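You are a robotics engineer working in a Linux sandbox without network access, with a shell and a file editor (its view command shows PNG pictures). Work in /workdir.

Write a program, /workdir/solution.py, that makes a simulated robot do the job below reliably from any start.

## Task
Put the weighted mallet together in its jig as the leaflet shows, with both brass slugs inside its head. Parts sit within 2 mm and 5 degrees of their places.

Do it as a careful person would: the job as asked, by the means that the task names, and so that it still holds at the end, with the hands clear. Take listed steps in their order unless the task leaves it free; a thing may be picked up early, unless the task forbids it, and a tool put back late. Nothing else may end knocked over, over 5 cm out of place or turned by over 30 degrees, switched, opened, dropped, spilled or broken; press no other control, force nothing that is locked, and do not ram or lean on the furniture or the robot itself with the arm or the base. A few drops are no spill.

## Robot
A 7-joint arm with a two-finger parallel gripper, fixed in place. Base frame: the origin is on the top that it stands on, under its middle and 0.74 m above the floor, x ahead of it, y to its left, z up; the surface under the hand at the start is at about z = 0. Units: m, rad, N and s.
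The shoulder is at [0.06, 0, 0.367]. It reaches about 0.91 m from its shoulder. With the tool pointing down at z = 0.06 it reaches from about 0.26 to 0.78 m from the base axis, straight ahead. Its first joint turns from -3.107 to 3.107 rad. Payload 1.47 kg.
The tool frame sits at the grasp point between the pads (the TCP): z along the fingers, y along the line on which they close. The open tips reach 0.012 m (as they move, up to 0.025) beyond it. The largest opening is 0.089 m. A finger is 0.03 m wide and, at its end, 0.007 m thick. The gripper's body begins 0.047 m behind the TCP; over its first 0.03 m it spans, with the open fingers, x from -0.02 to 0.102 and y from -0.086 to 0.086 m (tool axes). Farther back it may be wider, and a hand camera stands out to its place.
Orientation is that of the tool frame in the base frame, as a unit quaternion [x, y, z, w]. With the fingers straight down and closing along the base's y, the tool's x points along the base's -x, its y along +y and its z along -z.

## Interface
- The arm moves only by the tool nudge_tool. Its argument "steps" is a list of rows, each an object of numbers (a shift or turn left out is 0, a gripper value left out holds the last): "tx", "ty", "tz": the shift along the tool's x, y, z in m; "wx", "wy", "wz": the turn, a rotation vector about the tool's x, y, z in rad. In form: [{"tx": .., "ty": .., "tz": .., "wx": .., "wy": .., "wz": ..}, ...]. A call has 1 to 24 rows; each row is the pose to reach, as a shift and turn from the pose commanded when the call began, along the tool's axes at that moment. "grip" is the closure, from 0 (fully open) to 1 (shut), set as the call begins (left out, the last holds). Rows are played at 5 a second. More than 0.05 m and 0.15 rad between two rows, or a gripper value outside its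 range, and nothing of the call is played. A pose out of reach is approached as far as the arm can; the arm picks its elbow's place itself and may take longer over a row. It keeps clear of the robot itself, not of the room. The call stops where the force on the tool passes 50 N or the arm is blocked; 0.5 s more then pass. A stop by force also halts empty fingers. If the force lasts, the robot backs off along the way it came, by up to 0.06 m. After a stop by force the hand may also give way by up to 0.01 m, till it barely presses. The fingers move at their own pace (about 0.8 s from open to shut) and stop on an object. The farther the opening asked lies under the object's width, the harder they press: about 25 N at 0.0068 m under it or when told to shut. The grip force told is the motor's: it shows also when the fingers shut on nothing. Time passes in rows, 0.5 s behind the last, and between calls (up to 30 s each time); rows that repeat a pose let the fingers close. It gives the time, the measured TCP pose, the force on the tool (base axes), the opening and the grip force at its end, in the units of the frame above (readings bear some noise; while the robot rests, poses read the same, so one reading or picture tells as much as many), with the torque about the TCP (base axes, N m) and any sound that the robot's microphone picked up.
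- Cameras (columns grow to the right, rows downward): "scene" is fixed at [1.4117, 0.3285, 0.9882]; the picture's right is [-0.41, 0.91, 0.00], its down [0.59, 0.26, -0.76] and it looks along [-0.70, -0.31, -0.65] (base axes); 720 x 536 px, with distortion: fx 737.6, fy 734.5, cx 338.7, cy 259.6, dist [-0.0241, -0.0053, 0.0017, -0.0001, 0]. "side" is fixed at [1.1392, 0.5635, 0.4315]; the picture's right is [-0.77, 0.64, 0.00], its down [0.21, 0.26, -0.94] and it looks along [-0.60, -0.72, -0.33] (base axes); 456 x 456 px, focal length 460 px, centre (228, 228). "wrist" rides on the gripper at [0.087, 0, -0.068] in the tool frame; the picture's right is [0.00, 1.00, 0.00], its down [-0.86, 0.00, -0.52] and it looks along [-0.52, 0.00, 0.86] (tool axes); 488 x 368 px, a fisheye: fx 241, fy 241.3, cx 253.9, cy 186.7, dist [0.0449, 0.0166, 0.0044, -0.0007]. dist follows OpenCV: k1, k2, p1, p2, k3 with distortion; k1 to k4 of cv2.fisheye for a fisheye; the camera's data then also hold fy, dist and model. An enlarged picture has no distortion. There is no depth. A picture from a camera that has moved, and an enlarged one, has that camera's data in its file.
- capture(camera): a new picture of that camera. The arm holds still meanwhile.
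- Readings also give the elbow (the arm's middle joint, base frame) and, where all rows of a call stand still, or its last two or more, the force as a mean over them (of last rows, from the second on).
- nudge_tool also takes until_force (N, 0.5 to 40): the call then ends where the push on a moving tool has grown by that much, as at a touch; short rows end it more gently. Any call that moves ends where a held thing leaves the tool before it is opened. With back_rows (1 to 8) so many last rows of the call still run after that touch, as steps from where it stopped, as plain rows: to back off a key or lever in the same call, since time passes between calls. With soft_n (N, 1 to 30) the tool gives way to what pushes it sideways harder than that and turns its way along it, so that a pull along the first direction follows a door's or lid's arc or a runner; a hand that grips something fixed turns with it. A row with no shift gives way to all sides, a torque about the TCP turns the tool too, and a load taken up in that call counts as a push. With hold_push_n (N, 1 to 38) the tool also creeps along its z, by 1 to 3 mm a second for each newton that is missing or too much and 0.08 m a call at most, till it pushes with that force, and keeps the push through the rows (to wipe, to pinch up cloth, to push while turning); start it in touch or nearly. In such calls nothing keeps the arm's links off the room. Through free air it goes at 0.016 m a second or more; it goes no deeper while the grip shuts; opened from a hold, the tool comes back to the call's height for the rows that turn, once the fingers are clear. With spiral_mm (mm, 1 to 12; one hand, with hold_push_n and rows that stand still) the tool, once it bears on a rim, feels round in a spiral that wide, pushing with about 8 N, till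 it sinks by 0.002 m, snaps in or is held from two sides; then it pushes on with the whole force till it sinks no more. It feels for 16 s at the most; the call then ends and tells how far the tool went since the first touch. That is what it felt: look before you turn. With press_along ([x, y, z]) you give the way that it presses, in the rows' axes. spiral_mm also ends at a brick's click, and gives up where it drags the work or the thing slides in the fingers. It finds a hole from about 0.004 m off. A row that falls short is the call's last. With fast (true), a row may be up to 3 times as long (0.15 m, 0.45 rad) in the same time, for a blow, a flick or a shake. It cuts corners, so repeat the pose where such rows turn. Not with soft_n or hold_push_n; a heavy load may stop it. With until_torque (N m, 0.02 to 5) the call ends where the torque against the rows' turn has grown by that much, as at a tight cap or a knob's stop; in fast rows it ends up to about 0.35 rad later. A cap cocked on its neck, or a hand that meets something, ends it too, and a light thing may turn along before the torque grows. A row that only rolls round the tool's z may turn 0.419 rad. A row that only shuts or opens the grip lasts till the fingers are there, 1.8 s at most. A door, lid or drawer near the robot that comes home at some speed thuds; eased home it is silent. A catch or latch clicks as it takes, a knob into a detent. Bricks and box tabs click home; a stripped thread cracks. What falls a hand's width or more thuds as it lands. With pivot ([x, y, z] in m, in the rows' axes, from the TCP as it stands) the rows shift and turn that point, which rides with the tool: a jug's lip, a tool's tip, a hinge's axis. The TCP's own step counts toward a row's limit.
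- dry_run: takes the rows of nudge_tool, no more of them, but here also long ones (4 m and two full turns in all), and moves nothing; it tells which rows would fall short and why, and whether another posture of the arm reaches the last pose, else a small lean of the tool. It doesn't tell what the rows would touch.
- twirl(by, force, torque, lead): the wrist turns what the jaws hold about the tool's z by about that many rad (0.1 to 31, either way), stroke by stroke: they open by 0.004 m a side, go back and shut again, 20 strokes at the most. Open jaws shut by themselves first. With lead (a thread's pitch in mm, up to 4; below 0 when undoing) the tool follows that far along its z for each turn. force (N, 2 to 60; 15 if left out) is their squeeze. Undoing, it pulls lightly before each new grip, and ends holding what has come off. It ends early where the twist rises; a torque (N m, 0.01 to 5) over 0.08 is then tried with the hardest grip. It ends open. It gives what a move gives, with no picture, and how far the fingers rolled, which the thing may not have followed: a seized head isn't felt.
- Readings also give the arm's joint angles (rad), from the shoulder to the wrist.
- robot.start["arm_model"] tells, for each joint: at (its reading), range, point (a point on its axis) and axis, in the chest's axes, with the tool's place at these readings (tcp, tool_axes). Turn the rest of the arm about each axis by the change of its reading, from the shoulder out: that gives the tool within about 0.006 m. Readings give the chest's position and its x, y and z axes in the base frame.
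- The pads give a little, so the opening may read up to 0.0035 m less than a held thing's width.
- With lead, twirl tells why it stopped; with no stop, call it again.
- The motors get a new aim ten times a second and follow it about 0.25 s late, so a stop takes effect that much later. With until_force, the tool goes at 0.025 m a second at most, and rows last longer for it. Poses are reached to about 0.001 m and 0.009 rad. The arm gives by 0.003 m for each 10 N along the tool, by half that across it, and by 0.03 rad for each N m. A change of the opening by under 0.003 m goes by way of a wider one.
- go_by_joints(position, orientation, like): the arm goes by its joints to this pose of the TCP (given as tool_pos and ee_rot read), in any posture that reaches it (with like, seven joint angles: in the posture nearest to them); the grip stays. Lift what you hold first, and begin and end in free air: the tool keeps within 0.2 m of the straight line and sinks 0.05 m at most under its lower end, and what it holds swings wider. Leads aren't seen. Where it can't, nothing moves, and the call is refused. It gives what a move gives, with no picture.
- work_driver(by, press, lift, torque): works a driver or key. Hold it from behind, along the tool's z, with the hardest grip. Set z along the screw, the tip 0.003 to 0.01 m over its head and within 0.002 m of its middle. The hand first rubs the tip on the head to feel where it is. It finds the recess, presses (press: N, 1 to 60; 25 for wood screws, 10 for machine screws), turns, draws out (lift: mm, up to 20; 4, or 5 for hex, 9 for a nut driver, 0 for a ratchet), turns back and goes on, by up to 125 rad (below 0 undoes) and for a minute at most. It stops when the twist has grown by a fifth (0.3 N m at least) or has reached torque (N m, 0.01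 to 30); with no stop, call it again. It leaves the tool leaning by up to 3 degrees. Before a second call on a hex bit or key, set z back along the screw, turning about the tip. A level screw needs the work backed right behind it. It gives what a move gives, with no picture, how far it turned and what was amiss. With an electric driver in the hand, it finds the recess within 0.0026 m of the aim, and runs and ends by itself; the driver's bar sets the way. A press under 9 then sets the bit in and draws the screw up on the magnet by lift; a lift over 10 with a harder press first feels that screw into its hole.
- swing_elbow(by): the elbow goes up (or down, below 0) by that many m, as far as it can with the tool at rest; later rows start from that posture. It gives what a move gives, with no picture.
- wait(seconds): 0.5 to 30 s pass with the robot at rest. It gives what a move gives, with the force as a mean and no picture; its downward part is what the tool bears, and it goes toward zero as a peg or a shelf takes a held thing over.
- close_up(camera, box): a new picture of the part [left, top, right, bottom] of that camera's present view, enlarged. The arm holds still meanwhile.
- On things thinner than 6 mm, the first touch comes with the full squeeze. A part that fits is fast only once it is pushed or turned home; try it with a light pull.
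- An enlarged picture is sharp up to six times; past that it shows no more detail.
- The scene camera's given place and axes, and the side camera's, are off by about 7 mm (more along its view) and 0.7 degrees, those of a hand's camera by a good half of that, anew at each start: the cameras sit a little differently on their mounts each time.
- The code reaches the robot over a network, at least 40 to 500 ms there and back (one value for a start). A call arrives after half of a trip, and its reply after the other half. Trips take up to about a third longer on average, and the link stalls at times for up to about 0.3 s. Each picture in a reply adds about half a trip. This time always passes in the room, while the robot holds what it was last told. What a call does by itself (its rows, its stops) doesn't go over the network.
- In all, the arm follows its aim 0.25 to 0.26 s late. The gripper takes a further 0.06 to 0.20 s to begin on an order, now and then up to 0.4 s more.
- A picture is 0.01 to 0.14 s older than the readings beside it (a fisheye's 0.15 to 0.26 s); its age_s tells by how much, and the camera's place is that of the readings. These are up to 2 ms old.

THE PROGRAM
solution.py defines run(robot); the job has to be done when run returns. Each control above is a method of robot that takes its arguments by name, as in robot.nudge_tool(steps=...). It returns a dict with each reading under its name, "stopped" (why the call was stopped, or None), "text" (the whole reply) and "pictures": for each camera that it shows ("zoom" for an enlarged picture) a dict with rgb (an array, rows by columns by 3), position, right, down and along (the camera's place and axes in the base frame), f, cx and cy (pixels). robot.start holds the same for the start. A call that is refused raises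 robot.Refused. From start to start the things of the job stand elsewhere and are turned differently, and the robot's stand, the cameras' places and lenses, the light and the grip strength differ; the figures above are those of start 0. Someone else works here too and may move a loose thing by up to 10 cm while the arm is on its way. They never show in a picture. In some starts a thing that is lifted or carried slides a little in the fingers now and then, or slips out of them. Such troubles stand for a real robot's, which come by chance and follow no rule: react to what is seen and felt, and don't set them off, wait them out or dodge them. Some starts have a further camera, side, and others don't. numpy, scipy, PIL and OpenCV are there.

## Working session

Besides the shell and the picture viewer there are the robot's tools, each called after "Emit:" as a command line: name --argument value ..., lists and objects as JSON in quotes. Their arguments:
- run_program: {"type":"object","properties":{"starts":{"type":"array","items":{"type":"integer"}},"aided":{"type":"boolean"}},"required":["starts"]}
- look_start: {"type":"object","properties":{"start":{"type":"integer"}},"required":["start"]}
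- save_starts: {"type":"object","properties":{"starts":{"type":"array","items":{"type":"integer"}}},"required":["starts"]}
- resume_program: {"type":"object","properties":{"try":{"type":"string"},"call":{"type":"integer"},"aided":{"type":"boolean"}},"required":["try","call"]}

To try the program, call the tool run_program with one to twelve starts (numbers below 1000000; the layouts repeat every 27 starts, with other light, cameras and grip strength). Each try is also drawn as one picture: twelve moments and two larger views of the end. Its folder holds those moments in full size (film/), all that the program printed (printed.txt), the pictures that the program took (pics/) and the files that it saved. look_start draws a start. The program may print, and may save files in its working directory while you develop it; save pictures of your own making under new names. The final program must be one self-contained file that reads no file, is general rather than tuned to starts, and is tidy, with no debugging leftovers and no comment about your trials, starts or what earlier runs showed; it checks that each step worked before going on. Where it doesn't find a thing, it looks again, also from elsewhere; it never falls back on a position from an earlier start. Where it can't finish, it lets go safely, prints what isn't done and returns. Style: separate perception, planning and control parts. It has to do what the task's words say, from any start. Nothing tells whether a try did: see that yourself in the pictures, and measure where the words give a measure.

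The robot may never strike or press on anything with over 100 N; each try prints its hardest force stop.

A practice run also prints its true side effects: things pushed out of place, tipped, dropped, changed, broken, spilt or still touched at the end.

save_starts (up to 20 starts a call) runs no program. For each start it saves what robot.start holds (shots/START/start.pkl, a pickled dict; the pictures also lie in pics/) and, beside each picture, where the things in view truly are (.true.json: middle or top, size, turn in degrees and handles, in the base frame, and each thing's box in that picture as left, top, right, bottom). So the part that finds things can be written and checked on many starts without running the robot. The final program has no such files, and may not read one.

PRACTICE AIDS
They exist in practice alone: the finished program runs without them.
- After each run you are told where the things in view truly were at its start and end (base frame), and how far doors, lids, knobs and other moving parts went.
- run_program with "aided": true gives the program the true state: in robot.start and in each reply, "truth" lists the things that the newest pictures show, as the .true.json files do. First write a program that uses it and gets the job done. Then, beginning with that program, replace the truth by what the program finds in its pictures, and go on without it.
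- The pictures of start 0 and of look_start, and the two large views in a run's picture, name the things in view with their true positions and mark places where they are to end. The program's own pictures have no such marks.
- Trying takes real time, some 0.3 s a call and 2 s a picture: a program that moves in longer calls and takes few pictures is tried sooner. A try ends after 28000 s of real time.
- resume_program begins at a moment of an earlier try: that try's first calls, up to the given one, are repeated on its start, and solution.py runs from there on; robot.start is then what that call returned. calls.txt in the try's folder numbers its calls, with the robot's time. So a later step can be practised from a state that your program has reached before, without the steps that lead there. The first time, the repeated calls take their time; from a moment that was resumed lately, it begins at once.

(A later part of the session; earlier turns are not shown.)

```bash
cd /workdir && cat src/a_geometry.py src/b_models.py
```

```text
"""Puts the weighted mallet together in its jig, in the order of the leaflet:
lower cheek, four dowels, two cores, two brass slugs, handle, upper cheek.

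The file has five parts: geometry and the models of the things, perception,
planning, control, and the job that joins them. Poses are 4 x 4 matrices in the
base frame; units are m, rad and N.
"""
import copy
import functools
import itertools
from contextlib import suppress
from dataclasses import dataclass, field, replace

import cv2
import numpy as np
from scipy import ndimage
from scipy.optimize import least_squares
from scipy.sparse.csgraph import dijkstra
from scipy.spatial.transform import Rotation

# =============================================================================
# Geometry
# =============================================================================

X, Y, Z = np.eye(3)
DEG = np.pi / 180


class Trouble(Exception):
    """A step did not work out."""


def unit(v):
    v = np.asarray(v, float)
    return v / np.maximum(np.linalg.norm(v, axis=-1, keepdims=True), 1e-12)


def turn(vector):
    """The rotation matrix of a rotation vector."""
    return Rotation.from_rotvec(vector).as_matrix()


def turn_of(matrix):
    """The rotation vector of a rotation matrix."""
    return Rotation.from_matrix(matrix).as_rotvec()


def swing_between(a, b):
    """The least rotation that takes one direction to another."""
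    axis = np.cross(a, b)
    return turn(unit(axis) * np.arctan2(np.linalg.norm(axis), a @ b))


def pose_of(position=(0, 0, 0), rotation=np.eye(3)):
    pose = np.eye(4)
    pose[:3, :3], pose[:3, 3] = rotation, position
    return pose


def flat_pose(x, y, z, yaw=0.0):
    return pose_of((x, y, z), turn(Z * yaw))


def inverse(pose):
    return pose_of(-pose[:3, :3].T @ pose[:3, 3], pose[:3, :3].T)


def moved(pose, points):
    return np.asarray(points) @ pose[:3, :3].T + pose[:3, 3]


def shifted(pose, by):
    return pose_of(pose[:3, 3] + by, pose[:3, :3])


def nudged(pose, twist):
    """The pose shifted and turned about its own origin, along the outer axes."""
    return pose_of(pose[:3, 3] + twist[:3], turn(twist[3:]) @ pose[:3, :3])


def scattered(poses, twists, axes=np.eye(3)):
    """Each of many poses nudged by its own twist, along the given axes."""
    result = poses.copy()
    result[:, :3, 3] += twists[:, :3] @ axes.T
    result[:, :3, :3] = turn(twists[:, 3:] @ axes.T) @ poses[:, :3, :3]
    return result


def twist_to(start, end):
    """The twist that nudges start to end."""
    return np.r_[end[:3, 3] - start[:3, 3], turn_of(end[:3, :3] @ start[:3, :3].T)]


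def gap(a, b):
    """Distance and angle between two poses."""
    twist = twist_to(a, b)
    return np.linalg.norm(twist[:3]), np.linalg.norm(twist[3:])


def is_near(a, b, distance, angle):
    """Whether two poses lie within that distance and that angle of each other."""
    return bool(np.all(np.array(gap(a, b)) < (distance, angle)))


def yaw_of(pose):
    return np.arctan2(pose[1, 0], pose[0, 0])


def upmost_axis(pose):
    """That one of a pose's own axes, or their opposites, which points most nearly up."""
    nearest = np.abs(pose[2, :3]).argmax()
    return np.eye(3)[nearest] * np.sign(pose[2, nearest])


def grid(*ranges):
    """All combinations of the given values, one to a row."""
    return np.array(list(itertools.product(*ranges)), float)


@dataclass
class Box:
    """A box; with a rounding, the space within that distance of it."""
    pose: np.ndarray
    half: np.ndarray
    rounding: float = 0.0

    @staticmethod
    def between(low, high, rounding=0.0):
        low, high = np.array(low, float), np.array(high, float)
        return Box(pose_of((low + high) / 2), np.abs(high - low) / 2, rounding)

    def at(self, pose):
        return Box(pose @ self.pose, self.half, self.rounding)

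    def grown(self, by):
        return Box(self.pose, self.half, self.rounding + by)

    def widened(self, by):
        """Grown on its level only."""
        return Box(self.pose, self.half + by * (1 - np.abs(self.pose[2, :3])), self.rounding)

    def corners(self):
        return moved(self.pose, grid(*[(-1, 1)] * 3) * (self.half + self.rounding))

    def distance(self, points):
        """Signed distance of the points from the box."""
        over = np.abs((points - self.pose[:3, 3]) @ self.pose[:3, :3]) - self.half
        outside = np.maximum(over, 0)
        return (np.sqrt(np.einsum('...i,...i', outside, outside)) - self.rounding
                + np.minimum(np.maximum(np.maximum(over[..., 0], over[..., 1]), over[..., 2]), 0))


def hidden(eye, points, boxes):
    """Which points lie behind one of the boxes, seen from the eye."""
    result = np.zeros(len(points), bool)
    if not len(boxes):
        return result
    poses, halves = np.array([box.pose for box in boxes]), np.array([box.half + box.rounding for box in boxes])
    distances = np.linalg.norm(points - eye, axis=1)
    rays, middles = (points - eye) / distances[:, None], poses[:, :3, 3] - eye
    aside = np.sum(middles ** 2, axis=1) - np.maximum(rays @ middles.T, 0) ** 2
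    ray, box = np.nonzero(aside < np.sum(halves ** 2, axis=1))
    middle = np.einsum('bi,bij->bj', middles, poses[:, :3, :3])[box]
    way = np.einsum('ni,nij->nj', rays[ray], poses[box, :3, :3]) + 1e-12
    a, b = (middle - halves[box]) / way, (middle + halves[box]) / way
    enter, leave = np.minimum(a, b).max(1), np.maximum(a, b).min(1)
    result[ray[(enter < leave) & (enter > 0) & (enter < distances[ray] - 0.002)]] = True
    return result
# =============================================================================
# Models of the things
# =============================================================================

HALF_TURNS = [np.eye(3)] + [turn(axis * np.pi) for axis in (X, Y, Z)]
ROD_TURNS = [flip @ turn(Z * angle) for flip in HALF_TURNS[:2] for angle in np.arange(24) * 15 * DEG]
COUNTERSINK = 0.001


def circle(radius, level, count=24):
    angles = np.arange(count) * 2 * np.pi / count
    return np.column_stack([radius * np.cos(angles), radius * np.sin(angles), np.full(count, level)])


def block(low, high):
    return Box.between(low, high).corners()


def rod(radius, length, bevel):
    return np.vstack([circle(r, side * z) for side in (-1, 1)
                      for r, z in ((radius, length / 2 - bevel), (radius - bevel, length / 2))])


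def bar(stations, height=0.024, bevel=0.0013):
    """A piece with bevelled edges whose half widths are given at stations along x."""
    ends = {stations[0][0]: bevel, stations[-1][0]: -bevel}
    return [point for x, half in stations for a in (-1, 1) for b in (-1, 1)
            for point in ((x, a * half, b * (height / 2 - bevel)),
                          (x + ends.get(x, 0), a * (half - bevel), b * height / 2))]


def post(x, y, radius, low, high):
    """A box that is rounded into an upright rod."""
    return Box.between((x, y, low + radius / 2), (x, y, high - radius / 2), radius)


class Shape:
    """A thing made of convex pieces, with round holes through it along its z.

    turns are the rotations that leave it looking the same; lies are the ways, other than
    upright, in which it can come to rest; waist is its size where it is gripped; haze is
    how unsharp its outline looks.
    """

    def __init__(self, name, colour, pieces, holes=(), boxes=None, turns=(np.eye(3),), lies=(), waist=None,
                 haze=0.0001):
        self.name, self.colour, self.haze = name, colour, haze
        self.turns = [pose_of(rotation=rotation) for rotation in turns]
        self.rests = [np.eye(3)] + [turn(axis * np.pi / 2) for axis in lies]
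        self.is_round = len(turns) > 4
        groups = [np.asarray(piece, float) for piece in pieces]
        low, high = np.vstack(groups).min(0), np.vstack(groups).max(0)
        self.size = high - low
        self.waist = self.size if waist is None else np.array(waist)
        self.boxes = boxes or [Box.between(group.min(0), group.max(0)) for group in groups]
        inside = np.vstack([moved(box.pose, grid(*[np.linspace(-0.6, 0.6, 5)] * 2, (0.3, 0.8)) * (box.half + box.rounding))
                            for box in self.boxes])
        sides = []
        for x, y, radius in holes:
            inside = inside[np.hypot(inside[:, 0] - x, inside[:, 1] - y) > radius + 0.004]
            for side, level in ((1, high[2] - COUNTERSINK), (-1, low[2] + COUNTERSINK)):
                groups.append(circle(radius, level)[::side] + (x, y, 0))
                sides.append(side)
        self.corners, self.inside = np.vstack(groups), inside
        indices = np.split(np.arange(len(self.corners)), np.cumsum([len(group) for group in groups])[:-1])
        self.pieces = indices[:len(pieces)]
        self.rims = list(zip(indices[len(pieces):], sides))

    def boxes_at(self, pose):
        return [box.at(pose) for box in self.boxes]

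    def extent(self, axis):
        """The size where it is gripped, along one of its own axes."""
        return abs(self.waist @ axis)

    def rest_of(self, pose):
        """The way of resting that is nearest to this pose."""
        return max(self.rests, key=lambda rest: abs(rest[2] @ pose[2, :3]))

    def lowest(self, pose):
        return moved(pose, self.corners)[:, 2].min()

    def nearest_turn(self, pose, wanted):
        """The pose among those that look like this one which is turned least from the wanted one."""
        if self.is_round:
            axis = pose[:3, 2] * (1 if pose[:3, 2] @ wanted[:3, 2] >= 0 else -1)
            return pose_of(pose[:3, 3], swing_between(wanted[:3, 2], axis) @ wanted[:3, :3])
        return min((pose @ same for same in self.turns), key=lambda option: gap(option, wanted)[1])


# The jig's frame lies on the bench under the middle of the head, with x along the handle.
JIG_TOP = 0.012
HOLE_X, HOLE_Y = 0.0185, 0.0385
NECK_TO_MIDDLE = 0.1016
RACK_SLOTS = [pose_of((x, 0, 0.022)) for x in (-0.063, -0.021, 0.021, 0.063)]


def _stops():
    profile = [(0, 0.0117), (0.0097, 0.0117), (0.0097, 0.0201), (0.002, 0.0201), (0, 0.0175)]
    for a, b in grid((-1, 1), (-1, 1)):
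        yield [(a * (0.0287 + u), b * y, z) for u, z in profile for y in (0.0452, 0.0729)]
        yield [(a * x, b * (0.0632 + u), z) for u, z in profile for x in (0.0127, 0.0287)]


STOPS = Shape('jig', 'blue', [*_stops(), block((0.2253, -0.029, JIG_TOP), (0.2493, 0.029, 0.029))])
JIG_PLATE = Shape('jig plate', 'grey', [block((-0.0545, -0.0845, 0), (0.2645, 0.0845, JIG_TOP))])
RACK = Shape('rack', 'grey', [block((-0.085, -0.022, -0.011), (0.085, 0.022, 0.011))], turns=HALF_TURNS[::3])
CHEEK = Shape('cheek', 'walnut', [block((-0.028, -0.0625, -0.008), (0.028, 0.0625, 0.008))],
              [(a * HOLE_X, b * HOLE_Y, 0.0053) for a in (-1, 1) for b in (-1, 1)], turns=HALF_TURNS, lies=[Y])
CORE = Shape('core', 'red', [block((-0.028, -0.024, -0.012), (0.028, 0.024, 0.012))],
             [(-HOLE_X, 0, 0.0053), (HOLE_X, 0, 0.0053), (0, 0, 0.0094)], turns=HALF_TURNS, lies=[X, Y])
DOWEL = Shape('dowel', 'maple', [rod(0.005, 0.056, 0.0013)], boxes=[post(0, 0, 0.005, -0.027, 0.027)],
              turns=ROD_TURNS, lies=[Y])
SLUG = Shape('slug', 'brass', [rod(0.009, 0.023, 0.001)], boxes=[post(0, 0, 0.009, -0.009, 0.009)],
             turns=ROD_TURNS, lies=[Y], haze=0.00025)
HANDLE = Shape('handle', 'maple',
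               [bar([(-0.1435, 0.0163), (-0.1404, 0.0188), (-0.132, 0.0188)]),
                bar([(-0.136, 0.0137), (-0.0673, 0.0137)]),
                bar([(-0.0713, 0.0187), (-0.0617, 0.0187), (-0.0267, 0.0133)]),
                bar([(-0.0287, 0.0133), (0.0475, 0.0138)]),
                bar([(0.0455, 0.0138), (0.1235, 0.0173), (0.1384, 0.0158), (0.1435, 0.0109)])],
               turns=HALF_TURNS[:2], lies=[X], waist=(0.287, 0.0274, 0.024))
PART_COUNTS = {CHEEK: 2, DOWEL: 4, CORE: 2, SLUG: 2, HANDLE: 1}

# The leaflet is a board that leans back on a foot, facing its frame's -y.
BOARD_POSE = pose_of((0, -0.0945, 0.001), turn(X * 60 * DEG))
BOARD = Box.between((-0.21, 0, -0.002), (0.21, 0.304, 0.002)).at(BOARD_POSE)
LEAFLET = Shape('leaflet', 'grey', [BOARD.corners()],
                boxes=[BOARD, Box.between((-0.21, -0.0965, 0), (0.21, 0.0965, 0.004)),
                       Box.between((-0.17, 0, 0), (0.17, 0.09, 0.16))])
LEAFLET_TOP = BOARD.corners()[:, 2].max()
WALL = Box.between((-2, 0, -0.1), (2, 0.3, 2))

# The robot's own stand: plate, pedestal, pole and the column of the arm.
SHOULDER = np.array([0.06, 0, 0.367])
FARTHEST = 0.93     # nothing beyond this distance from the shoulder belongs to the job
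STAND = [Box.between((-0.135, -0.135, 0.065), (0.135, 0.21, 0.1)),
         Box.between((-0.075, -0.075, 0), (0.075, 0.075, 0.02), 0.035),
         post(-0.1, 0.17, 0.045, 0.1, 0.13), post(-0.1, 0.17, 0.03, 0.1, 1.5),
         post(0.06, 0, 0.063, 0.1, 0.42)]

# The hand, in the tool's frame.
CAMERA_MOUNT = pose_of((0.0866, 0, -0.0673), np.column_stack([Y, unit((-0.8557, 0, -0.5175)),
                                                              unit((-0.5175, 0, 0.8557))]))
FULL_OPENING = 0.089
PAD_HALF_WIDTH, PAD_LENGTH, PAD_THICKNESS = 0.015, 0.037, 0.007


def tip_reach(opening):
    """How far the finger tips reach beyond the TCP; they swing on links 55 mm long."""
    return np.sqrt(0.055 ** 2 - (opening / 2 - 0.009) ** 2) - 0.03


def hand_blinds(opening):
    """Boxes round what the hand hides from its own camera."""
    half, tip = opening / 2, tip_reach(opening)
    boxes = [Box.between((-0.025, -0.09, -0.15), (0.021, 0.09, -0.046))]
    for side in (-1, 1):
        boxes += [Box.between((-0.016, side * (half - 0.0006), -0.05), (0.016, side * (half + 0.008), tip + 0.001)),
                  Box.between((-0.01, side * half, -0.05), (0.01, side * (half + 0.015), tip - 0.008)),
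                  Box.between((-0.015, side * half * 0.6, -0.05), (0.015, side * (half + 0.035), tip - 0.04))]
    return boxes


@dataclass(eq=False)
class Thing:
    shape: Shape
    pose: np.ndarray
    doubt: float = 0.0      # how far off the pose may be

    @property
    def position(self):
        return self.pose[:3, 3]

    def boxes(self):
        return self.shape.boxes_at(self.pose)


@dataclass
class Berth:
    """A place of a part, and how far the part has to rise straight up to be free of it."""
    pose: np.ndarray
    rise: float = 0.008


class World:
    """Where everything is, as far as is known."""

    def __init__(self):
        self.jig = self.leaflet = self.wall = None
        self.backdrop_doubt = 0.05
        self.cruise_level = LEAFLET_TOP + 0.02      # the hand and what it carries travel above this
        self.rack = None
        self.loose = []
        self.built = []
        self.gone = []          # parts that are no longer where they were seen
        self.fallen = None      # a part that has left the hand and may lie anyhow, as it was last known

    def fixtures(self):
        return STOPS.boxes_at(self.jig) + JIG_PLATE.boxes_at(self.jig) if self.jig is not None else []

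    def backdrop(self):
        boxes = LEAFLET.boxes_at(self.leaflet) if self.leaflet is not None else []
        return boxes + ([WALL.at(self.wall)] if self.wall is not None else [])

    def things(self, but=()):
        return [thing for thing in self.loose + self.built + [self.rack] if thing and thing not in but]

    def blinds(self, but=()):
        """What may hide something from a camera."""
        return self.backdrop() + self.fixtures() + [box for thing in self.things(but) for box in thing.boxes()]

    def loose_of(self, shape):
        return [thing for thing in self.loose if thing.shape is shape]

    def missing(self, shape):
        return PART_COUNTS[shape] - sum(thing.shape is shape for thing in self.loose + self.built)

    def floor_under(self, point):
        """The level of the bench, or of the jig's plate, at this point."""
        on_jig = self.jig is not None and JIG_PLATE.boxes_at(self.jig)[0].distance(np.r_[point[:2], 0.005]) < 0
        return JIG_TOP if on_jig else 0.0

    def is_racked(self, thing):
        return (thing.shape is DOWEL and self.rack is not None and abs(thing.pose[2, 2]) > 0.9
                and self.rack.boxes()[0].distance(thing.position) < 0.018)

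    def companions(self, thing):
        """The thing and those that move with it."""
        racked = [other for other in self.loose if self.is_racked(other)]
        return racked + [self.rack] if self.rack and thing in racked + [self.rack] else [thing]

    def forget(self, thing):
        """Strikes out a thing that is not where it was thought to be."""
        gone = self.companions(thing)
        self.gone += [other for other in self.loose if other in gone]
        self.loose = [other for other in self.loose if other not in gone]
        self.rack = None if self.rack in gone else self.rack

    def is_workplace(self, point):
        """Whether a part of the job may lie at this point."""
        return (np.linalg.norm(point[:2] - SHOULDER[:2]) < FARTHEST and np.linalg.norm(point - self.jig[:3, 3]) < 0.9
                and (self.wall is None or moved(inverse(self.wall), point)[1] < 0))
```

```bash
cd /workdir && cat src/g_planning.py
```

```text
# =============================================================================
# Planning: holds, ways in and out, routes and places to look from
# =============================================================================

GRASP_PLAY, TIGHT_PLAY, RELEASE_PLAY = 0.007, 0.003, 0.004
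GRIP_STATIONS = {CHEEK: (0, 0.018, -0.018, 0.035, -0.035), CORE: (0, 0.008, -0.008), DOWEL: (0, 0.016, -0.016),
                 SLUG: (0, 0.006, -0.006, 0.01, -0.01, 0.014, -0.014), HANDLE: (0, -0.01, 0.015, 0.03)}
POST_STATIONS = (0, 0.006, -0.006, 0.012, -0.012)
PAD_POINTS = grid(np.linspace(-PAD_HALF_WIDTH, PAD_HALF_WIDTH, 15), [0], np.linspace(-PAD_LENGTH, 0, 19))
SELF_MARGIN = 0.011     # the robot does not go nearer to its own stand than about this


@dataclass(eq=False)
class Hold:
    pose: np.ndarray        # of the tool, in the part's frame
    width: float
    play: float             # between each finger and the part, when they are open
    cost: float = 0.0
    is_square: bool = True  # the pads lie flat on the part

    @property
    def opening(self):
        return self.width + 2 * self.play


@dataclass(eq=False)
class Access:
    """A way for the hand to come to a part at its berth, or to bring it there."""
    hold: Hold
    part: np.ndarray        # the part's pose, in the one of its like turns that the hold refers to
    path: np.ndarray        # the tool's poses: hovering, at the entry, at the berth
    joints: np.ndarray      # when hovering
    cost: float


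@dataclass
class Lookout:
    pose: np.ndarray
    joints: np.ndarray
    cost: float


def holds_of(shape, pose, awkward=False):
    """Holds for a part that rests in this pose, the best first.

    awkward adds those for a tight spot: with little play, leaning sideways, or by a rod's two ends.
    """
    up = upmost_axis(pose)
    is_post = shape.is_round and up[2] != 0
    axes = [Y] if is_post else [axis for axis in np.eye(3) if not axis @ up and shape.extent(axis) < 0.07
                                and (awkward or not (shape.is_round and axis[2]))]
    sides = (1,) if sum(up @ same[:3, :3] @ up > 0.99 for same in shape.turns) > 1 else (1, -1)
    deepest = shape.extent(up) - (0.0013 if shape.is_round else 0.0025)
    depths = {min(depth, deepest) for depth in ((0.0105, 0.021, 0.032) if is_post else (0.0105, 0.0215))}
    stances = [(tilt * DEG, 0) for tilt in range(-70, 71, 10)]
    if awkward and not shape.is_round:
        stances += itertools.product((0, -20 * DEG, 20 * DEG), np.array([15, -15, 22, -22]) * DEG)
    holds = [_hold(shape, up, axis * side, *stance, depth, station)
             for axis, side, stance, depth, station in itertools.product(
                 axes, sides, stances, depths, POST_STATIONS if is_post else GRIP_STATIONS[shape])]
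    holds = list(filter(None, holds))
    if awkward:
        holds += [replace(hold, play=TIGHT_PLAY, cost=hold.cost + 1) for hold in holds if hold.is_square]
    return sorted(holds, key=lambda hold: hold.cost)


def _hold(shape, up, across, tilt, roll, depth, station):
    """The hold with the fingers closing along across, and their lowest corner so deep under the part's top."""
    along = np.abs(np.cross(across, up))
    width, height, length = (shape.extent(axis) for axis in (across, up, along))
    rotation = np.column_stack([np.cross(across, -up), across, -up]) @ turn(Y * tilt) @ turn(X * roll)
    width = width * np.cos(roll) + 0.4 * height * abs(np.sin(roll))
    tip = tip_reach(width)
    pad = (PAD_POINTS + Z * tip) @ rotation.T
    level = height / 2 - depth - (pad @ up).min() + (width / 2 + GRASP_PLAY + 0.004) * abs(np.sin(roll))
    beside = pad[pad @ up + level < height / 2]
    if not len(beside):
        return None
    middle = beside.mean(0)
    pose = pose_of(up * level + along * (station - middle @ along) - across * (middle @ across), rotation)
    steps = np.linspace(-0.5, 0.5, 57)
    face = (np.outer(steps * shape.size[2], Z) if shape.is_round and not across[2] else
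            grid(steps[::4] * min(length, 0.14), steps[::4] * height) @ np.array([along, up]))
    x, _, z = moved(inverse(pose), face).T
    border = 0.001 if shape.is_round and not up[2] else 0.0025
    contact = face[(np.abs(x) < PAD_HALF_WIDTH - border) & (z < tip - border) & (z > tip - PAD_LENGTH)]
    extent = np.sqrt(12 * contact.var(0).sum()) if len(contact) > 2 else 0
    body = min(np.min(box.distance(moved(pose, BODY_BALLS[:, :3])) - BODY_BALLS[:, 3]) for box in shape.boxes)
    if extent < 0.0045 or body < 0:
        return None
    cost = (0.6 * (tilt / (30 * DEG)) ** 2 + 0.008 / extent + 30 * abs(station) + 12 * abs(roll)
            + 0.3 * (depth > 0.03) + 1.0 * (depth < 0.011 and not shape.is_round))
    return Hold(pose, width, GRASP_PLAY, cost, not roll)


def between(poses, step=0.012):
    """Poses in small steps along straight lines through these, which are all turned alike."""
    return np.array([shifted(a, (b[:3, 3] - a[:3, 3]) * share) for a, b in zip(poses, poses[1:])
                     for share in np.linspace(0, 1, int(gap(a, b)[0] / step) + 2)])


class Planner:
    def __init__(self, kinematics, world):
        self.kinematics, self.world = kinematics, world
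        self.stand = Room(STAND)
        self.barred = []        # poses of the tool that have proved to be out of reach
        self.random = np.random.default_rng(0)

    # ---- taking a part and putting it down

    def access(self, shape, berth, hold, room, near):
        """The best way for the hand to be at the berth with this hold, coming from the posture near; or None."""
        parts = berth.pose @ np.array(shape.turns)
        tools = parts @ hold.pose
        wrists = tools[:, :3, 3] - 0.247 * tools[:, :3, 2]
        possible = (tools[:, 2, 2] < -0.3) & (np.linalg.norm(wrists - SHOULDER, axis=1) < 0.73)
        possible[possible] = [not self._is_barred(tool) for tool in tools[possible]]
        hand = np.vstack([finger_balls(hold.width), hand_balls(hold.opening)])
        if possible.any():
            possible[possible] = room.for_hand(tools[possible], hand, 0.001) > 0
        if not possible.any():
            return None
        parts, tools = parts[possible], tools[possible]
        numbers, joints = self.kinematics.postures(tools)
        costs = (self.kinematics.strain(joints) + 0.5 * distance_of(near, joints)
                 + self._tightness(tools, hand, room)[numbers])
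        loaded = np.vstack([hand_balls(hold.opening), part_balls(shape, inverse(hold.pose))])
        paths, best = {}, None
        for k in np.argsort(costs):
            number = numbers[k]
            if best and costs[k] > best.cost - 0.2:
                break
            if number not in paths:
                paths[number] = self._way_out(tools[number], berth.rise, hand, loaded, room)
            hover = None if paths[number] is None else self._follow(paths[number], joints[k], loaded, room)
            if hover is not None:
                cost = (costs[k] + max(np.diff(self.kinematics.strain(np.array([joints[k], hover])))[0], 0)
                        + self._tightness(between(paths[number]), hand, room).max()
                        - self._tightness(tools[[number]], hand, room)[0])
                if not best or cost < best.cost:
                    best = Access(hold, parts[number], paths[number], hover, cost)
        return best

    def _is_barred(self, tool):
        return any(is_near(tool, pose, 0.006, 8 * DEG) for pose in self.barred)

    def _tightness(self, tools, hand, room):
        """A cost for coming near to things, and a higher one for coming near to the robot's stand."""
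        return (150 * np.maximum(0.004 - room.for_hand(tools, hand, -1), 0)
                + 800 * np.maximum(SELF_MARGIN - self.stand.for_hand(tools, hand, -1), 0))

    def _way_out(self, tool, rise, hand, loaded, room):
        """Hovering pose, entry and berth for the tool; from the entry it goes up or back along the fingers."""
        entry = shifted(tool, Z * rise)
        if room.for_hand(between([tool, entry], 0.005), hand).min() < 0:
            return None
        options = []
        for way in (Z, unit(Z - tool[:3, 2]), -tool[:3, 2]):
            line = np.tile(entry, (22, 1, 1))
            line[:, :3, 3] += np.outer(np.arange(22) * 0.008, way)
            is_open = np.cumprod(room.for_hand(line, loaded) > 0).astype(bool)
            is_free = room.for_hand(line, loaded, room.cruise_floor) > CRUISE_MARGIN + 0.003
            if np.any(is_open & is_free):
                end = np.argmax(is_open & is_free)
                options.append((self._tightness(line[:end + 1], hand, room).max() + 0.02 * end, line[end]))
            if tool[2, 2] < -0.999:
                break
        return np.array([min(options, key=lambda option: option[0])[1], entry, tool]) if options else None

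    def _follow(self, path, joints, loaded, room):
        """The posture at the hovering end of a path, given the one at its berth; None if the arm can't follow."""
        postures, reached = self.kinematics.solve(path, np.tile(joints, (len(path), 1)), rounds=9)
        works = (reached.all() and np.abs(postures - joints).max() < 0.9 and room.for_arm(self.kinematics, postures).min() > 0
                 and room.for_cruise(self.kinematics, postures[:1], loaded)[0] > 0)
        return postures[0] if works else None

    def berth_of(self, thing):
        """The berth of a loose thing: it has to rise till it is free of what it lies on or in."""
        rises = np.arange(0.008, 0.06, 0.002)
        room = Room.of(self.world, but=[thing]).for_hand(np.array([shifted(thing.pose, Z * rise) for rise in rises]),
                                                         part_balls(thing.shape, np.eye(4)))
        return Berth(thing.pose, rises[np.argmax(room > 0.002)])

    def move(self, thing, berth, holds=None, but=()):
        """The best pair of accesses for taking a thing and putting it down at the berth, or None."""
        room, source = Room.of(self.world, but=[thing, *but]), self.berth_of(thing)
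        best, lowest = None, np.inf
        for hold in holds or holds_of(thing.shape, thing.pose):
            if hold.cost > lowest - 1.5:
                break
            place = self.access(thing.shape, berth, replace(hold, play=RELEASE_PLAY), room, facing(berth.pose))
            if place and hold.cost + place.cost < lowest:
                pick = self.access(thing.shape, source, hold, room, place.joints)
                if pick and hold.cost + pick.cost + place.cost < lowest:
                    best, lowest = (pick, place), hold.cost + pick.cost + place.cost
        return best

    def detour(self, thing, berth, is_bench):
        """For a part that can't go straight to the berth: a move to a free spot, and the spot.

        If possible it is laid so that it can go on from there; else it is only got out of its corner.
        """
        shape, room, source = thing.shape, Room.of(self.world, but=[thing]), self.berth_of(thing)
        holds = holds_of(shape, thing.pose, awkward=True)
        can_take = functools.cache(lambda hold: self.access(shape, source, hold, room, facing(thing.pose)))
        if not any(map(can_take, holds)):
            return None, None
        rests = [shape.rests[shape is DOWEL], shape.rest_of(thing.pose)]
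        for is_last_leg, rest in zip((True, False), rests):
            for spot in itertools.islice(self.free_spots(thing, rest, is_bench), 0, 60, 3):
                is_help = is_last_leg or gap(spot.pose, thing.pose)[0] > 0.07
                plan = is_help and self.move(thing, spot, filter(can_take, holds))
                if plan and (not is_last_leg or self.move(Thing(shape, spot.pose), berth, but=[thing])):
                    return plan, spot
        return None, None

    def free_spots(self, thing, rest, is_bench):
        """Berths on the bench for a part that rests so: in easy reach and away from all else, the nearest first."""
        room = Room.of(self.world, but=[thing])
        steps = np.arange(-0.6, 0.61, 0.04)
        places = grid(steps, steps) + SHOULDER[:2]
        places = places[np.abs(np.linalg.norm(places - SHOULDER[:2], axis=1) - 0.49) < 0.15]
        places = places[np.argsort(np.linalg.norm(places - thing.position[:2], axis=1))]
        lying = pose_of(rotation=rest)
        balls = part_balls(thing.shape, lying) + (0, 0, 0, 0.025 + 0.015 * thing.shape.is_round)
        yaws = [0] if thing.shape.is_round and rest[2, 2] > 0.7 else np.array([0, 40, -40, 90, -90]) * DEG
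        for (x, y), yaw in itertools.product(places, yaws):
            frame = flat_pose(x, y, -thing.shape.lowest(lying), yaw_of(thing.pose) + yaw)
            ground = moved(frame, balls[:, :3])[:, None] * (1, 1, 0) + circle(balls[0, 3] + 0.01, 0, 6)
            if room.for_hand(frame[None], balls, -1)[0] > 0 and is_bench(ground.reshape(-1, 3)).all():
                yield Berth(frame @ lying)

    # ---- getting about

    def route(self, start, goal, balls, but=()):
        """Postures from start to goal between which the joints can move evenly, or None."""
        room = Room.of(self.world, but)
        ends = np.array([start, goal])
        leeway = np.minimum(room.for_cruise(self.kinematics, ends, balls), 0) - 0.002

        def is_clear(a, b):
            line = np.linspace(nodes[a], nodes[b], int(distance_of(nodes[a], nodes[b]) / 0.015) + 3)
            allowed = min([0] + [leeway[k] for k in (a, b) if k < 2])
            return room.for_cruise(self.kinematics, line, balls).min() >= allowed

        nodes = ends
        for scatter in (0, 0.15, 0.4, 0.8):
            extra = self._waypoints(start, goal, scatter)
            nodes = np.vstack([nodes, extra[room.for_cruise(self.kinematics, extra, balls) > 0.004]])
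            lengths = distance_of(nodes[:, None], nodes) + 0.05
            checked = set()
            for _ in range(150):
                earlier = dijkstra(lengths, indices=0, return_predecessors=True)[1]
                if earlier[1] < 0:
                    break
                chain = [1]
                while chain[0]:
                    chain.insert(0, earlier[chain[0]])
                for edge in zip(chain, chain[1:]):
                    if edge not in checked and not is_clear(*edge):
                        lengths[edge] = lengths[edge[::-1]] = 0
                        break
                    checked.add(edge)
                else:
                    return nodes[chain[1:]]
        return None

    def stages(self, start, route):
        """The route cut into stages on each of which the tool keeps near a straight line."""
        def cut(a, b):
            places = self.kinematics.forward(np.linspace(a, b, 9))[0][:, :3, 3]
            if np.abs(places - np.linspace(places[0], places[-1], 9)).max() < 0.04 and np.abs(b - a).max() < 2.5:
                return [b]
            return cut(a, (a + b) / 2) + cut((a + b) / 2, b)

        return np.array([stage for a, b in zip([start, *route], route) for stage in cut(a, b)])

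    def _waypoints(self, start, goal, scatter):
        """Postures about the direct way, with the hand raised and drawn towards a middle reach."""
        shares, lifts, pulls = grid(np.linspace(0, 1, 5), (0.04, 0.1, 0.2, 0.32), (0, 0.5, 1)).T
        seeds = start + shares[:, None] * (goal - start) + scatter * self.random.normal(size=(len(shares), 7))
        tools = self.kinematics.forward(seeds)[0]
        outward = tools[:, :2, 3] - SHOULDER[:2]
        tools[:, :2, 3] += pulls[:, None] * (0.42 * unit(outward) - outward)
        tools[:, 2, 3] = np.maximum(tools[:, 2, 3], self.world.cruise_level + 0.01) + lifts
        return self.kinematics.solve(tools, seeds, rounds=8)[0]

    def lookouts(self, point, heights):
        """Poses of the empty hand and postures from which its camera sees the point, unhindered."""
        tools, balls = [], np.vstack([finger_balls(0), hand_balls(FULL_OPENING)])
        for height, yaw, tilt in itertools.product(heights, np.arange(0, 360, 20) * DEG, (0, -20 * DEG, 20 * DEG)):
            camera = pose_of(rotation=turn(Z * yaw) @ TOOL_DOWN @ turn(Y * tilt)) @ CAMERA_MOUNT
            sight = camera[:3, :3] @ (0, 0.15, 1)
            camera[:3, 3] = point + sight * height / sight[2]
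            if not hidden(camera[:3, 3], point[None], STAND + self.world.backdrop())[0]:
                tools.append(camera @ inverse(CAMERA_MOUNT))
        if not tools:
            return []
        tools = np.array(tools)
        numbers, joints = self.kinematics.postures(tools)
        if not len(numbers):
            return []
        costs = self.kinematics.strain(joints) + 4 * (1 + tools[numbers, 2, 2])
        is_free = Room.of(self.world).for_cruise(self.kinematics, joints, balls) > 0.005
        return [Lookout(tools[k], posture, cost) for k, posture, cost in zip(numbers[is_free], joints[is_free], costs[is_free])]


def distance_of(a, b):
    """About how far the hand travels between two postures."""
    return np.linalg.norm((a - b) * JOINT_WEIGHTS, axis=-1)


def facing(pose):
    """A plain posture that is turned towards a place."""
    x, y, _ = pose[:3, 3] - SHOULDER
    return np.array([np.arctan2(y, x), 0.3, 0, 2.2, 0, 0.9, 0])
```

```bash
cd /workdir && cat src/h_control.py
```

```text
# =============================================================================
# Control
# =============================================================================

ROWS_PER_CALL = 24
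ENTRY_GAP = 0.006       # a part is lined up this far above the point where it goes in
ENGAGED = 0.006         # a part that is in this deep is never pulled out again: it would take others along


class OutOfReach(Trouble):
    """The arm can't go there."""


class Arm:
    """Moves the arm and the fingers. Every move is taken from the measured pose."""

    def __init__(self, robot):
        self.robot = robot
        self._read(robot.start)

    def _read(self, reply):
        self.pose = pose_of(reply['tool_pos'], Rotation.from_quat(reply['ee_rot']).as_matrix())
        self.joints = np.array(reply['joint angles'])
        self.opening = reply['gripper_width']
        self.force = np.array(reply.get('mean force', reply['ft_force']))
        self.stopped = reply['stopped']

    def _call(self, control, **arguments):
        try:
            self._read(getattr(self.robot, control)(**arguments))
        except self.robot.Refused as refusal:
            raise OutOfReach(f'the robot refused a move ({refusal})') from None

    def _rows(self, poses):
        twists = [twist_to(np.eye(4), inverse(self.pose) @ pose) for pose in poses]
        return [dict(zip(('tx', 'ty', 'tz', 'wx', 'wy', 'wz'), map(float, twist))) for twist in twists]

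    def _steps(self, corners, step):
        poses = []
        for a, b in zip([self.pose] + corners, corners):
            distance, angle = gap(a, b)
            count = int(max(distance / step, angle / 0.1)) + 1
            poses += [nudged(a, twist_to(a, b) * (k + 1) / count) for k in range(count)]
        return poses

    def can_follow(self, corners):
        return 'would fall short' not in self.robot.dry_run(steps=self._rows(corners))

    def glide(self, corners, step=0.02, **options):
        """Goes along straight lines through the poses; tells whether it got to the last without a stop."""
        poses = self._steps(list(corners), step)
        poses.append(poses[-1])
        for first in range(0, len(poses), ROWS_PER_CALL):
            some = poses[first:first + ROWS_PER_CALL]
            self._call('nudge_tool', steps=self._rows(some), **options)
            if self.stopped:
                return False
            if not is_near(self.pose, some[-1], 0.007, 0.07):
                raise OutOfReach('the arm fell short of its aim')
        return True

    def go_by_joints(self, pose, joints):
        self._call('go_by_joints', position=pose[:3, 3].tolist(), like=joints.tolist(),
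                   orientation=Rotation.from_matrix(pose[:3, :3]).as_quat().tolist())

    def set_opening(self, opening):
        """Opens the fingers that wide; with 0 they grip as hard as they can."""
        self._call('nudge_tool', steps=[{'tz': 0.0}], grip=float(np.clip(1 - opening / FULL_OPENING, 0, 1)))

    def rest(self):
        self._call('wait', seconds=0.5)

    def holds(self, width):
        return max(width - 0.0055, 0.004) < self.opening < width + 0.004


@dataclass
class Load:
    """A part in the hand."""
    shape: Shape
    pose: np.ndarray        # in the tool's frame
    width: float

    def hold(self):
        return Hold(inverse(self.pose), self.width, RELEASE_PLAY)


class Hand:
    """Gets about, takes parts and puts them down, and notices when one leaves the fingers."""

    def __init__(self, arm, eyes, planner, world):
        self.arm, self.eyes, self.planner, self.world = arm, eyes, planner, world
        self.load = None
        self.way_out = []       # poses that lead back up from where the hand is at work

    # ---- getting about

    def balls(self):
        """What the hand takes up, with its load."""
        hand = hand_balls(self.arm.opening)
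        return np.vstack([hand, part_balls(self.load.shape, self.load.pose)]) if self.load else hand

    def travel(self, pose, joints):
        route = self.planner.route(self.arm.joints, joints, self.balls())
        if route is None:
            raise OutOfReach('there is no free way')
        for posture in self.planner.stages(self.arm.joints, route)[:-1]:
            self._go(posture)
        self._go(joints, pose)
        self.arm.rest()
        self.check_load()

    def _go(self, joints, pose=None, halvings=3):
        """Goes one stage; if the robot refuses it, in two halves."""
        try:
            self.arm.go_by_joints(self.planner.kinematics.forward(joints)[0][0] if pose is None else pose, joints)
        except OutOfReach:
            if not halvings:
                raise
            self._go((self.arm.joints + joints) / 2, None, halvings - 1)
            self._go(joints, pose, halvings - 1)
        self._check_move()

    def move(self, poses, step=0.012):
        self.arm.glide(poses, step)
        self._check_move()

    def feel(self, pose, step, force):
        """Goes towards the pose till it meets that force; tells whether it got there."""
        arrived = self.arm.glide([pose], step, until_force=force)
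        self.check_load()
        return arrived

    def back_out(self):
        """Goes back up to where the hand can travel."""
        ahead = [pose for pose in self.way_out if pose[2, 3] > self.arm.pose[2, 3] + 0.002]
        if ahead:
            self.move(ahead)
        self.way_out = []

    def _check_move(self):
        self.check_load()
        if self.arm.stopped:
            raise Trouble(f'the arm was stopped ({self.arm.stopped})')

    def check_load(self):
        if self.load and not self.arm.holds(self.load.width):
            shape = self.load.shape
            self.world.fallen, self.load = Thing(shape, self.arm.pose @ self.load.pose), None
            raise Trouble(f'the {shape.name} has left the fingers')

    # ---- taking a part

    def take(self, thing, pick):
        """Hovers over a part, looks at it and picks it up; False if it has to be planned anew."""
        self.arm.set_opening(pick.hold.opening)
        self._come_to(pick)
        wide = self.eyes.wide()
        self.eyes.scan(wide)
        if thing not in self.world.loose or not self.eyes.measure(thing, wide):
            self.world.forget(thing)
            return False
        pick = self.planner.access(thing.shape, self.planner.berth_of(thing), pick.hold,
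                                   Room.of(self.world, but=[thing]), self.arm.joints)
        if pick and not is_near(pick.path[0], self.arm.pose, 0.035, 0.3):
            self._come_to(pick)
        if not pick or not self._can_follow(pick):
            return False
        self._grasp(thing, pick)
        return True

    def _come_to(self, access):
        try:
            self.travel(access.path[0], access.joints)
        except OutOfReach:
            self.planner.barred.append(access.path[2])
            raise

    def _can_follow(self, access):
        works = self.arm.can_follow(access.path)
        if not works:
            self.planner.barred.append(access.path[2])
        return works

    def _grasp(self, thing, pick):
        arm, hold, (hover, entry, grasp) = self.arm, pick.hold, pick.path
        self.move([hover], 0.02)
        self.way_out = [entry, hover]
        if not (self.feel(entry, 0.006, 4) and self.feel(grasp, 0.005, 4)) and gap(arm.pose, grasp)[0] > 0.0015:
            self.world.forget(thing)
            raise Trouble(f'the fingers met something on their way to the {thing.shape.name}')
        in_hand = inverse(arm.pose) @ pick.part
        arm.set_opening(0)
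        if not arm.holds(hold.width):
            arm.set_opening(hold.opening)
            self.world.forget(thing)
            raise Trouble(f'the fingers did not close on the {thing.shape.name}')
        self.world.loose.remove(thing)
        self.load = Load(thing.shape, squared(in_hand, hold), hold.width)
        self._leave(pick)

    def _leave(self, access):
        """Leaves a berth by the way that was planned, taken from where the hand is."""
        self.way_out = [shifted(self.arm.pose, pose[:3, 3] - access.path[2, :3, 3]) for pose in access.path[1::-1]]
        self.back_out()

    # ---- putting a part down

    def access_to(self, berth):
        """The way to bring the load to the berth as it is held, or None."""
        return self.planner.access(self.load.shape, berth, self.load.hold(), Room.of(self.world), self.arm.joints)

    def see_load(self):
        """Measures how the load sits in the fingers. A rod can only slide along itself, which does no harm."""
        pose = None if self.load.shape.is_round else self.eyes.held(self.load.shape, self.load.pose)
        if pose is not None:
            self.load.pose = pose

    def bring(self, berth):
        """Carries the load to hover over the berth; gives the access, or None if it can't get there as it is held."""
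        for _ in range(4):
            place, planned = self.access_to(berth), self.load.pose
            if not place:
                return None
            self._come_to(place)
            self.see_load()
            if is_near(planned, self.load.pose, 0.003, 0.06) and self._can_follow(place):
                self.way_out = list(place.path[1::-1])
                return place
        return None

    def tool_for(self, pose):
        """The tool's pose that puts the load at this one."""
        return self.load.shape.nearest_turn(pose, self.arm.pose @ self.load.pose) @ inverse(self.load.pose)

    def let_go(self, place):
        self.arm.set_opening(self.load.hold().opening)
        self.load = None
        self._leave(place)

    def put_down(self, berth):
        """Lays the load on the bench; tells whether it could get there."""
        shape, place = self.load.shape, self.bring(berth)
        if place:
            self.move([self.tool_for(shifted(berth.pose, Z * berth.rise))])
            self.feel(self.tool_for(shifted(berth.pose, -Z * 0.002)), 0.002, 3)
            self.world.loose.append(Thing(shape, berth.pose, 0.004))
            self.let_go(place)
        return place is not None

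    def lay_aside(self):
        """Lays the load on a free spot of the bench; failing that, sets it down gently where the hand is."""
        thing = Thing(self.load.shape, self.arm.pose @ self.load.pose)
        for rest in thing.shape.rests:
            spots = itertools.islice(self.planner.free_spots(thing, rest, self.eyes.is_bench), 60)
            if any(self.put_down(spot) for spot in spots):
                return
        self.way_out = [self.arm.pose]
        self.feel(shifted(self.arm.pose, -Z * (thing.shape.lowest(self.arm.pose @ self.load.pose) + 0.002)), 0.003, 3)
        self.arm.set_opening(self.load.hold().opening)
        self.world.fallen, self.load = thing, None
        self.back_out()

    def insert(self, step, berth):
        """Puts the load into its berth in the jig; tells whether it went in as it is held."""
        arm, place = self.arm, self.bring(berth)
        if not place:
            return False
        for offset in 0.0012 * np.array([(0, 0), (0, 0), (0, 1), (0, -1), (1, 0), (-1, 0)]):
            self.move([self.tool_for(shifted(berth.pose, Z * berth.rise))])
            self.see_load()
            home = self.tool_for(berth.pose @ flat_pose(*offset, 0))
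            self.move([shifted(home, Z * berth.rise)])
            self._push_in(step, home, berth.pose[:3, 1])
            self.see_load()
            if self._height_over(berth) < max(step.depth - ENGAGED, 0.004):
                if step.has_room:
                    self.feel(self.tool_for(berth.pose), 0.002, step.force)
                self.let_go(place)
                return True
            self.move([shifted(arm.pose, Z * (home[2, 3] + berth.rise - arm.pose[2, 3]))])
        self.back_out()
        return False

    def _push_in(self, step, home, across):
        """Pushes the load down. One that goes between loose neighbours is rocked, if need be, to edge them apart."""
        goal = shifted(home, -Z * 0.0012 * (not step.drop))
        self.feel(goal, 0.002, step.force)
        if step.has_room and self.arm.pose[2, 3] > home[2, 3] + 0.004:
            self.move([shifted(self.arm.pose, side * 0.0025 * across - Z * 0.0006 * (k + 1))
                       for k, side in enumerate((0, 1, -1, 1, -1, 0))], 0.0013)
            self.feel(goal, 0.002, step.force)

    def _height_over(self, berth):
        """How far the load's highest corner is above the place that it has at the berth."""
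        shape = self.load.shape
        pose = shape.nearest_turn(self.arm.pose @ self.load.pose, berth.pose)
        return np.max(moved(pose, shape.corners)[:, 2] - moved(berth.pose, shape.corners)[:, 2])


def squared(in_hand, hold):
    """A part's pose in the tool's frame, once the pads have centred it and turned it flat to them."""
    if not hold.is_square:
        return in_hand
    planned = inverse(hold.pose)
    return nudged(planned, twist_to(planned, in_hand) * (1, 0, 1, 0, 1, 0))
```

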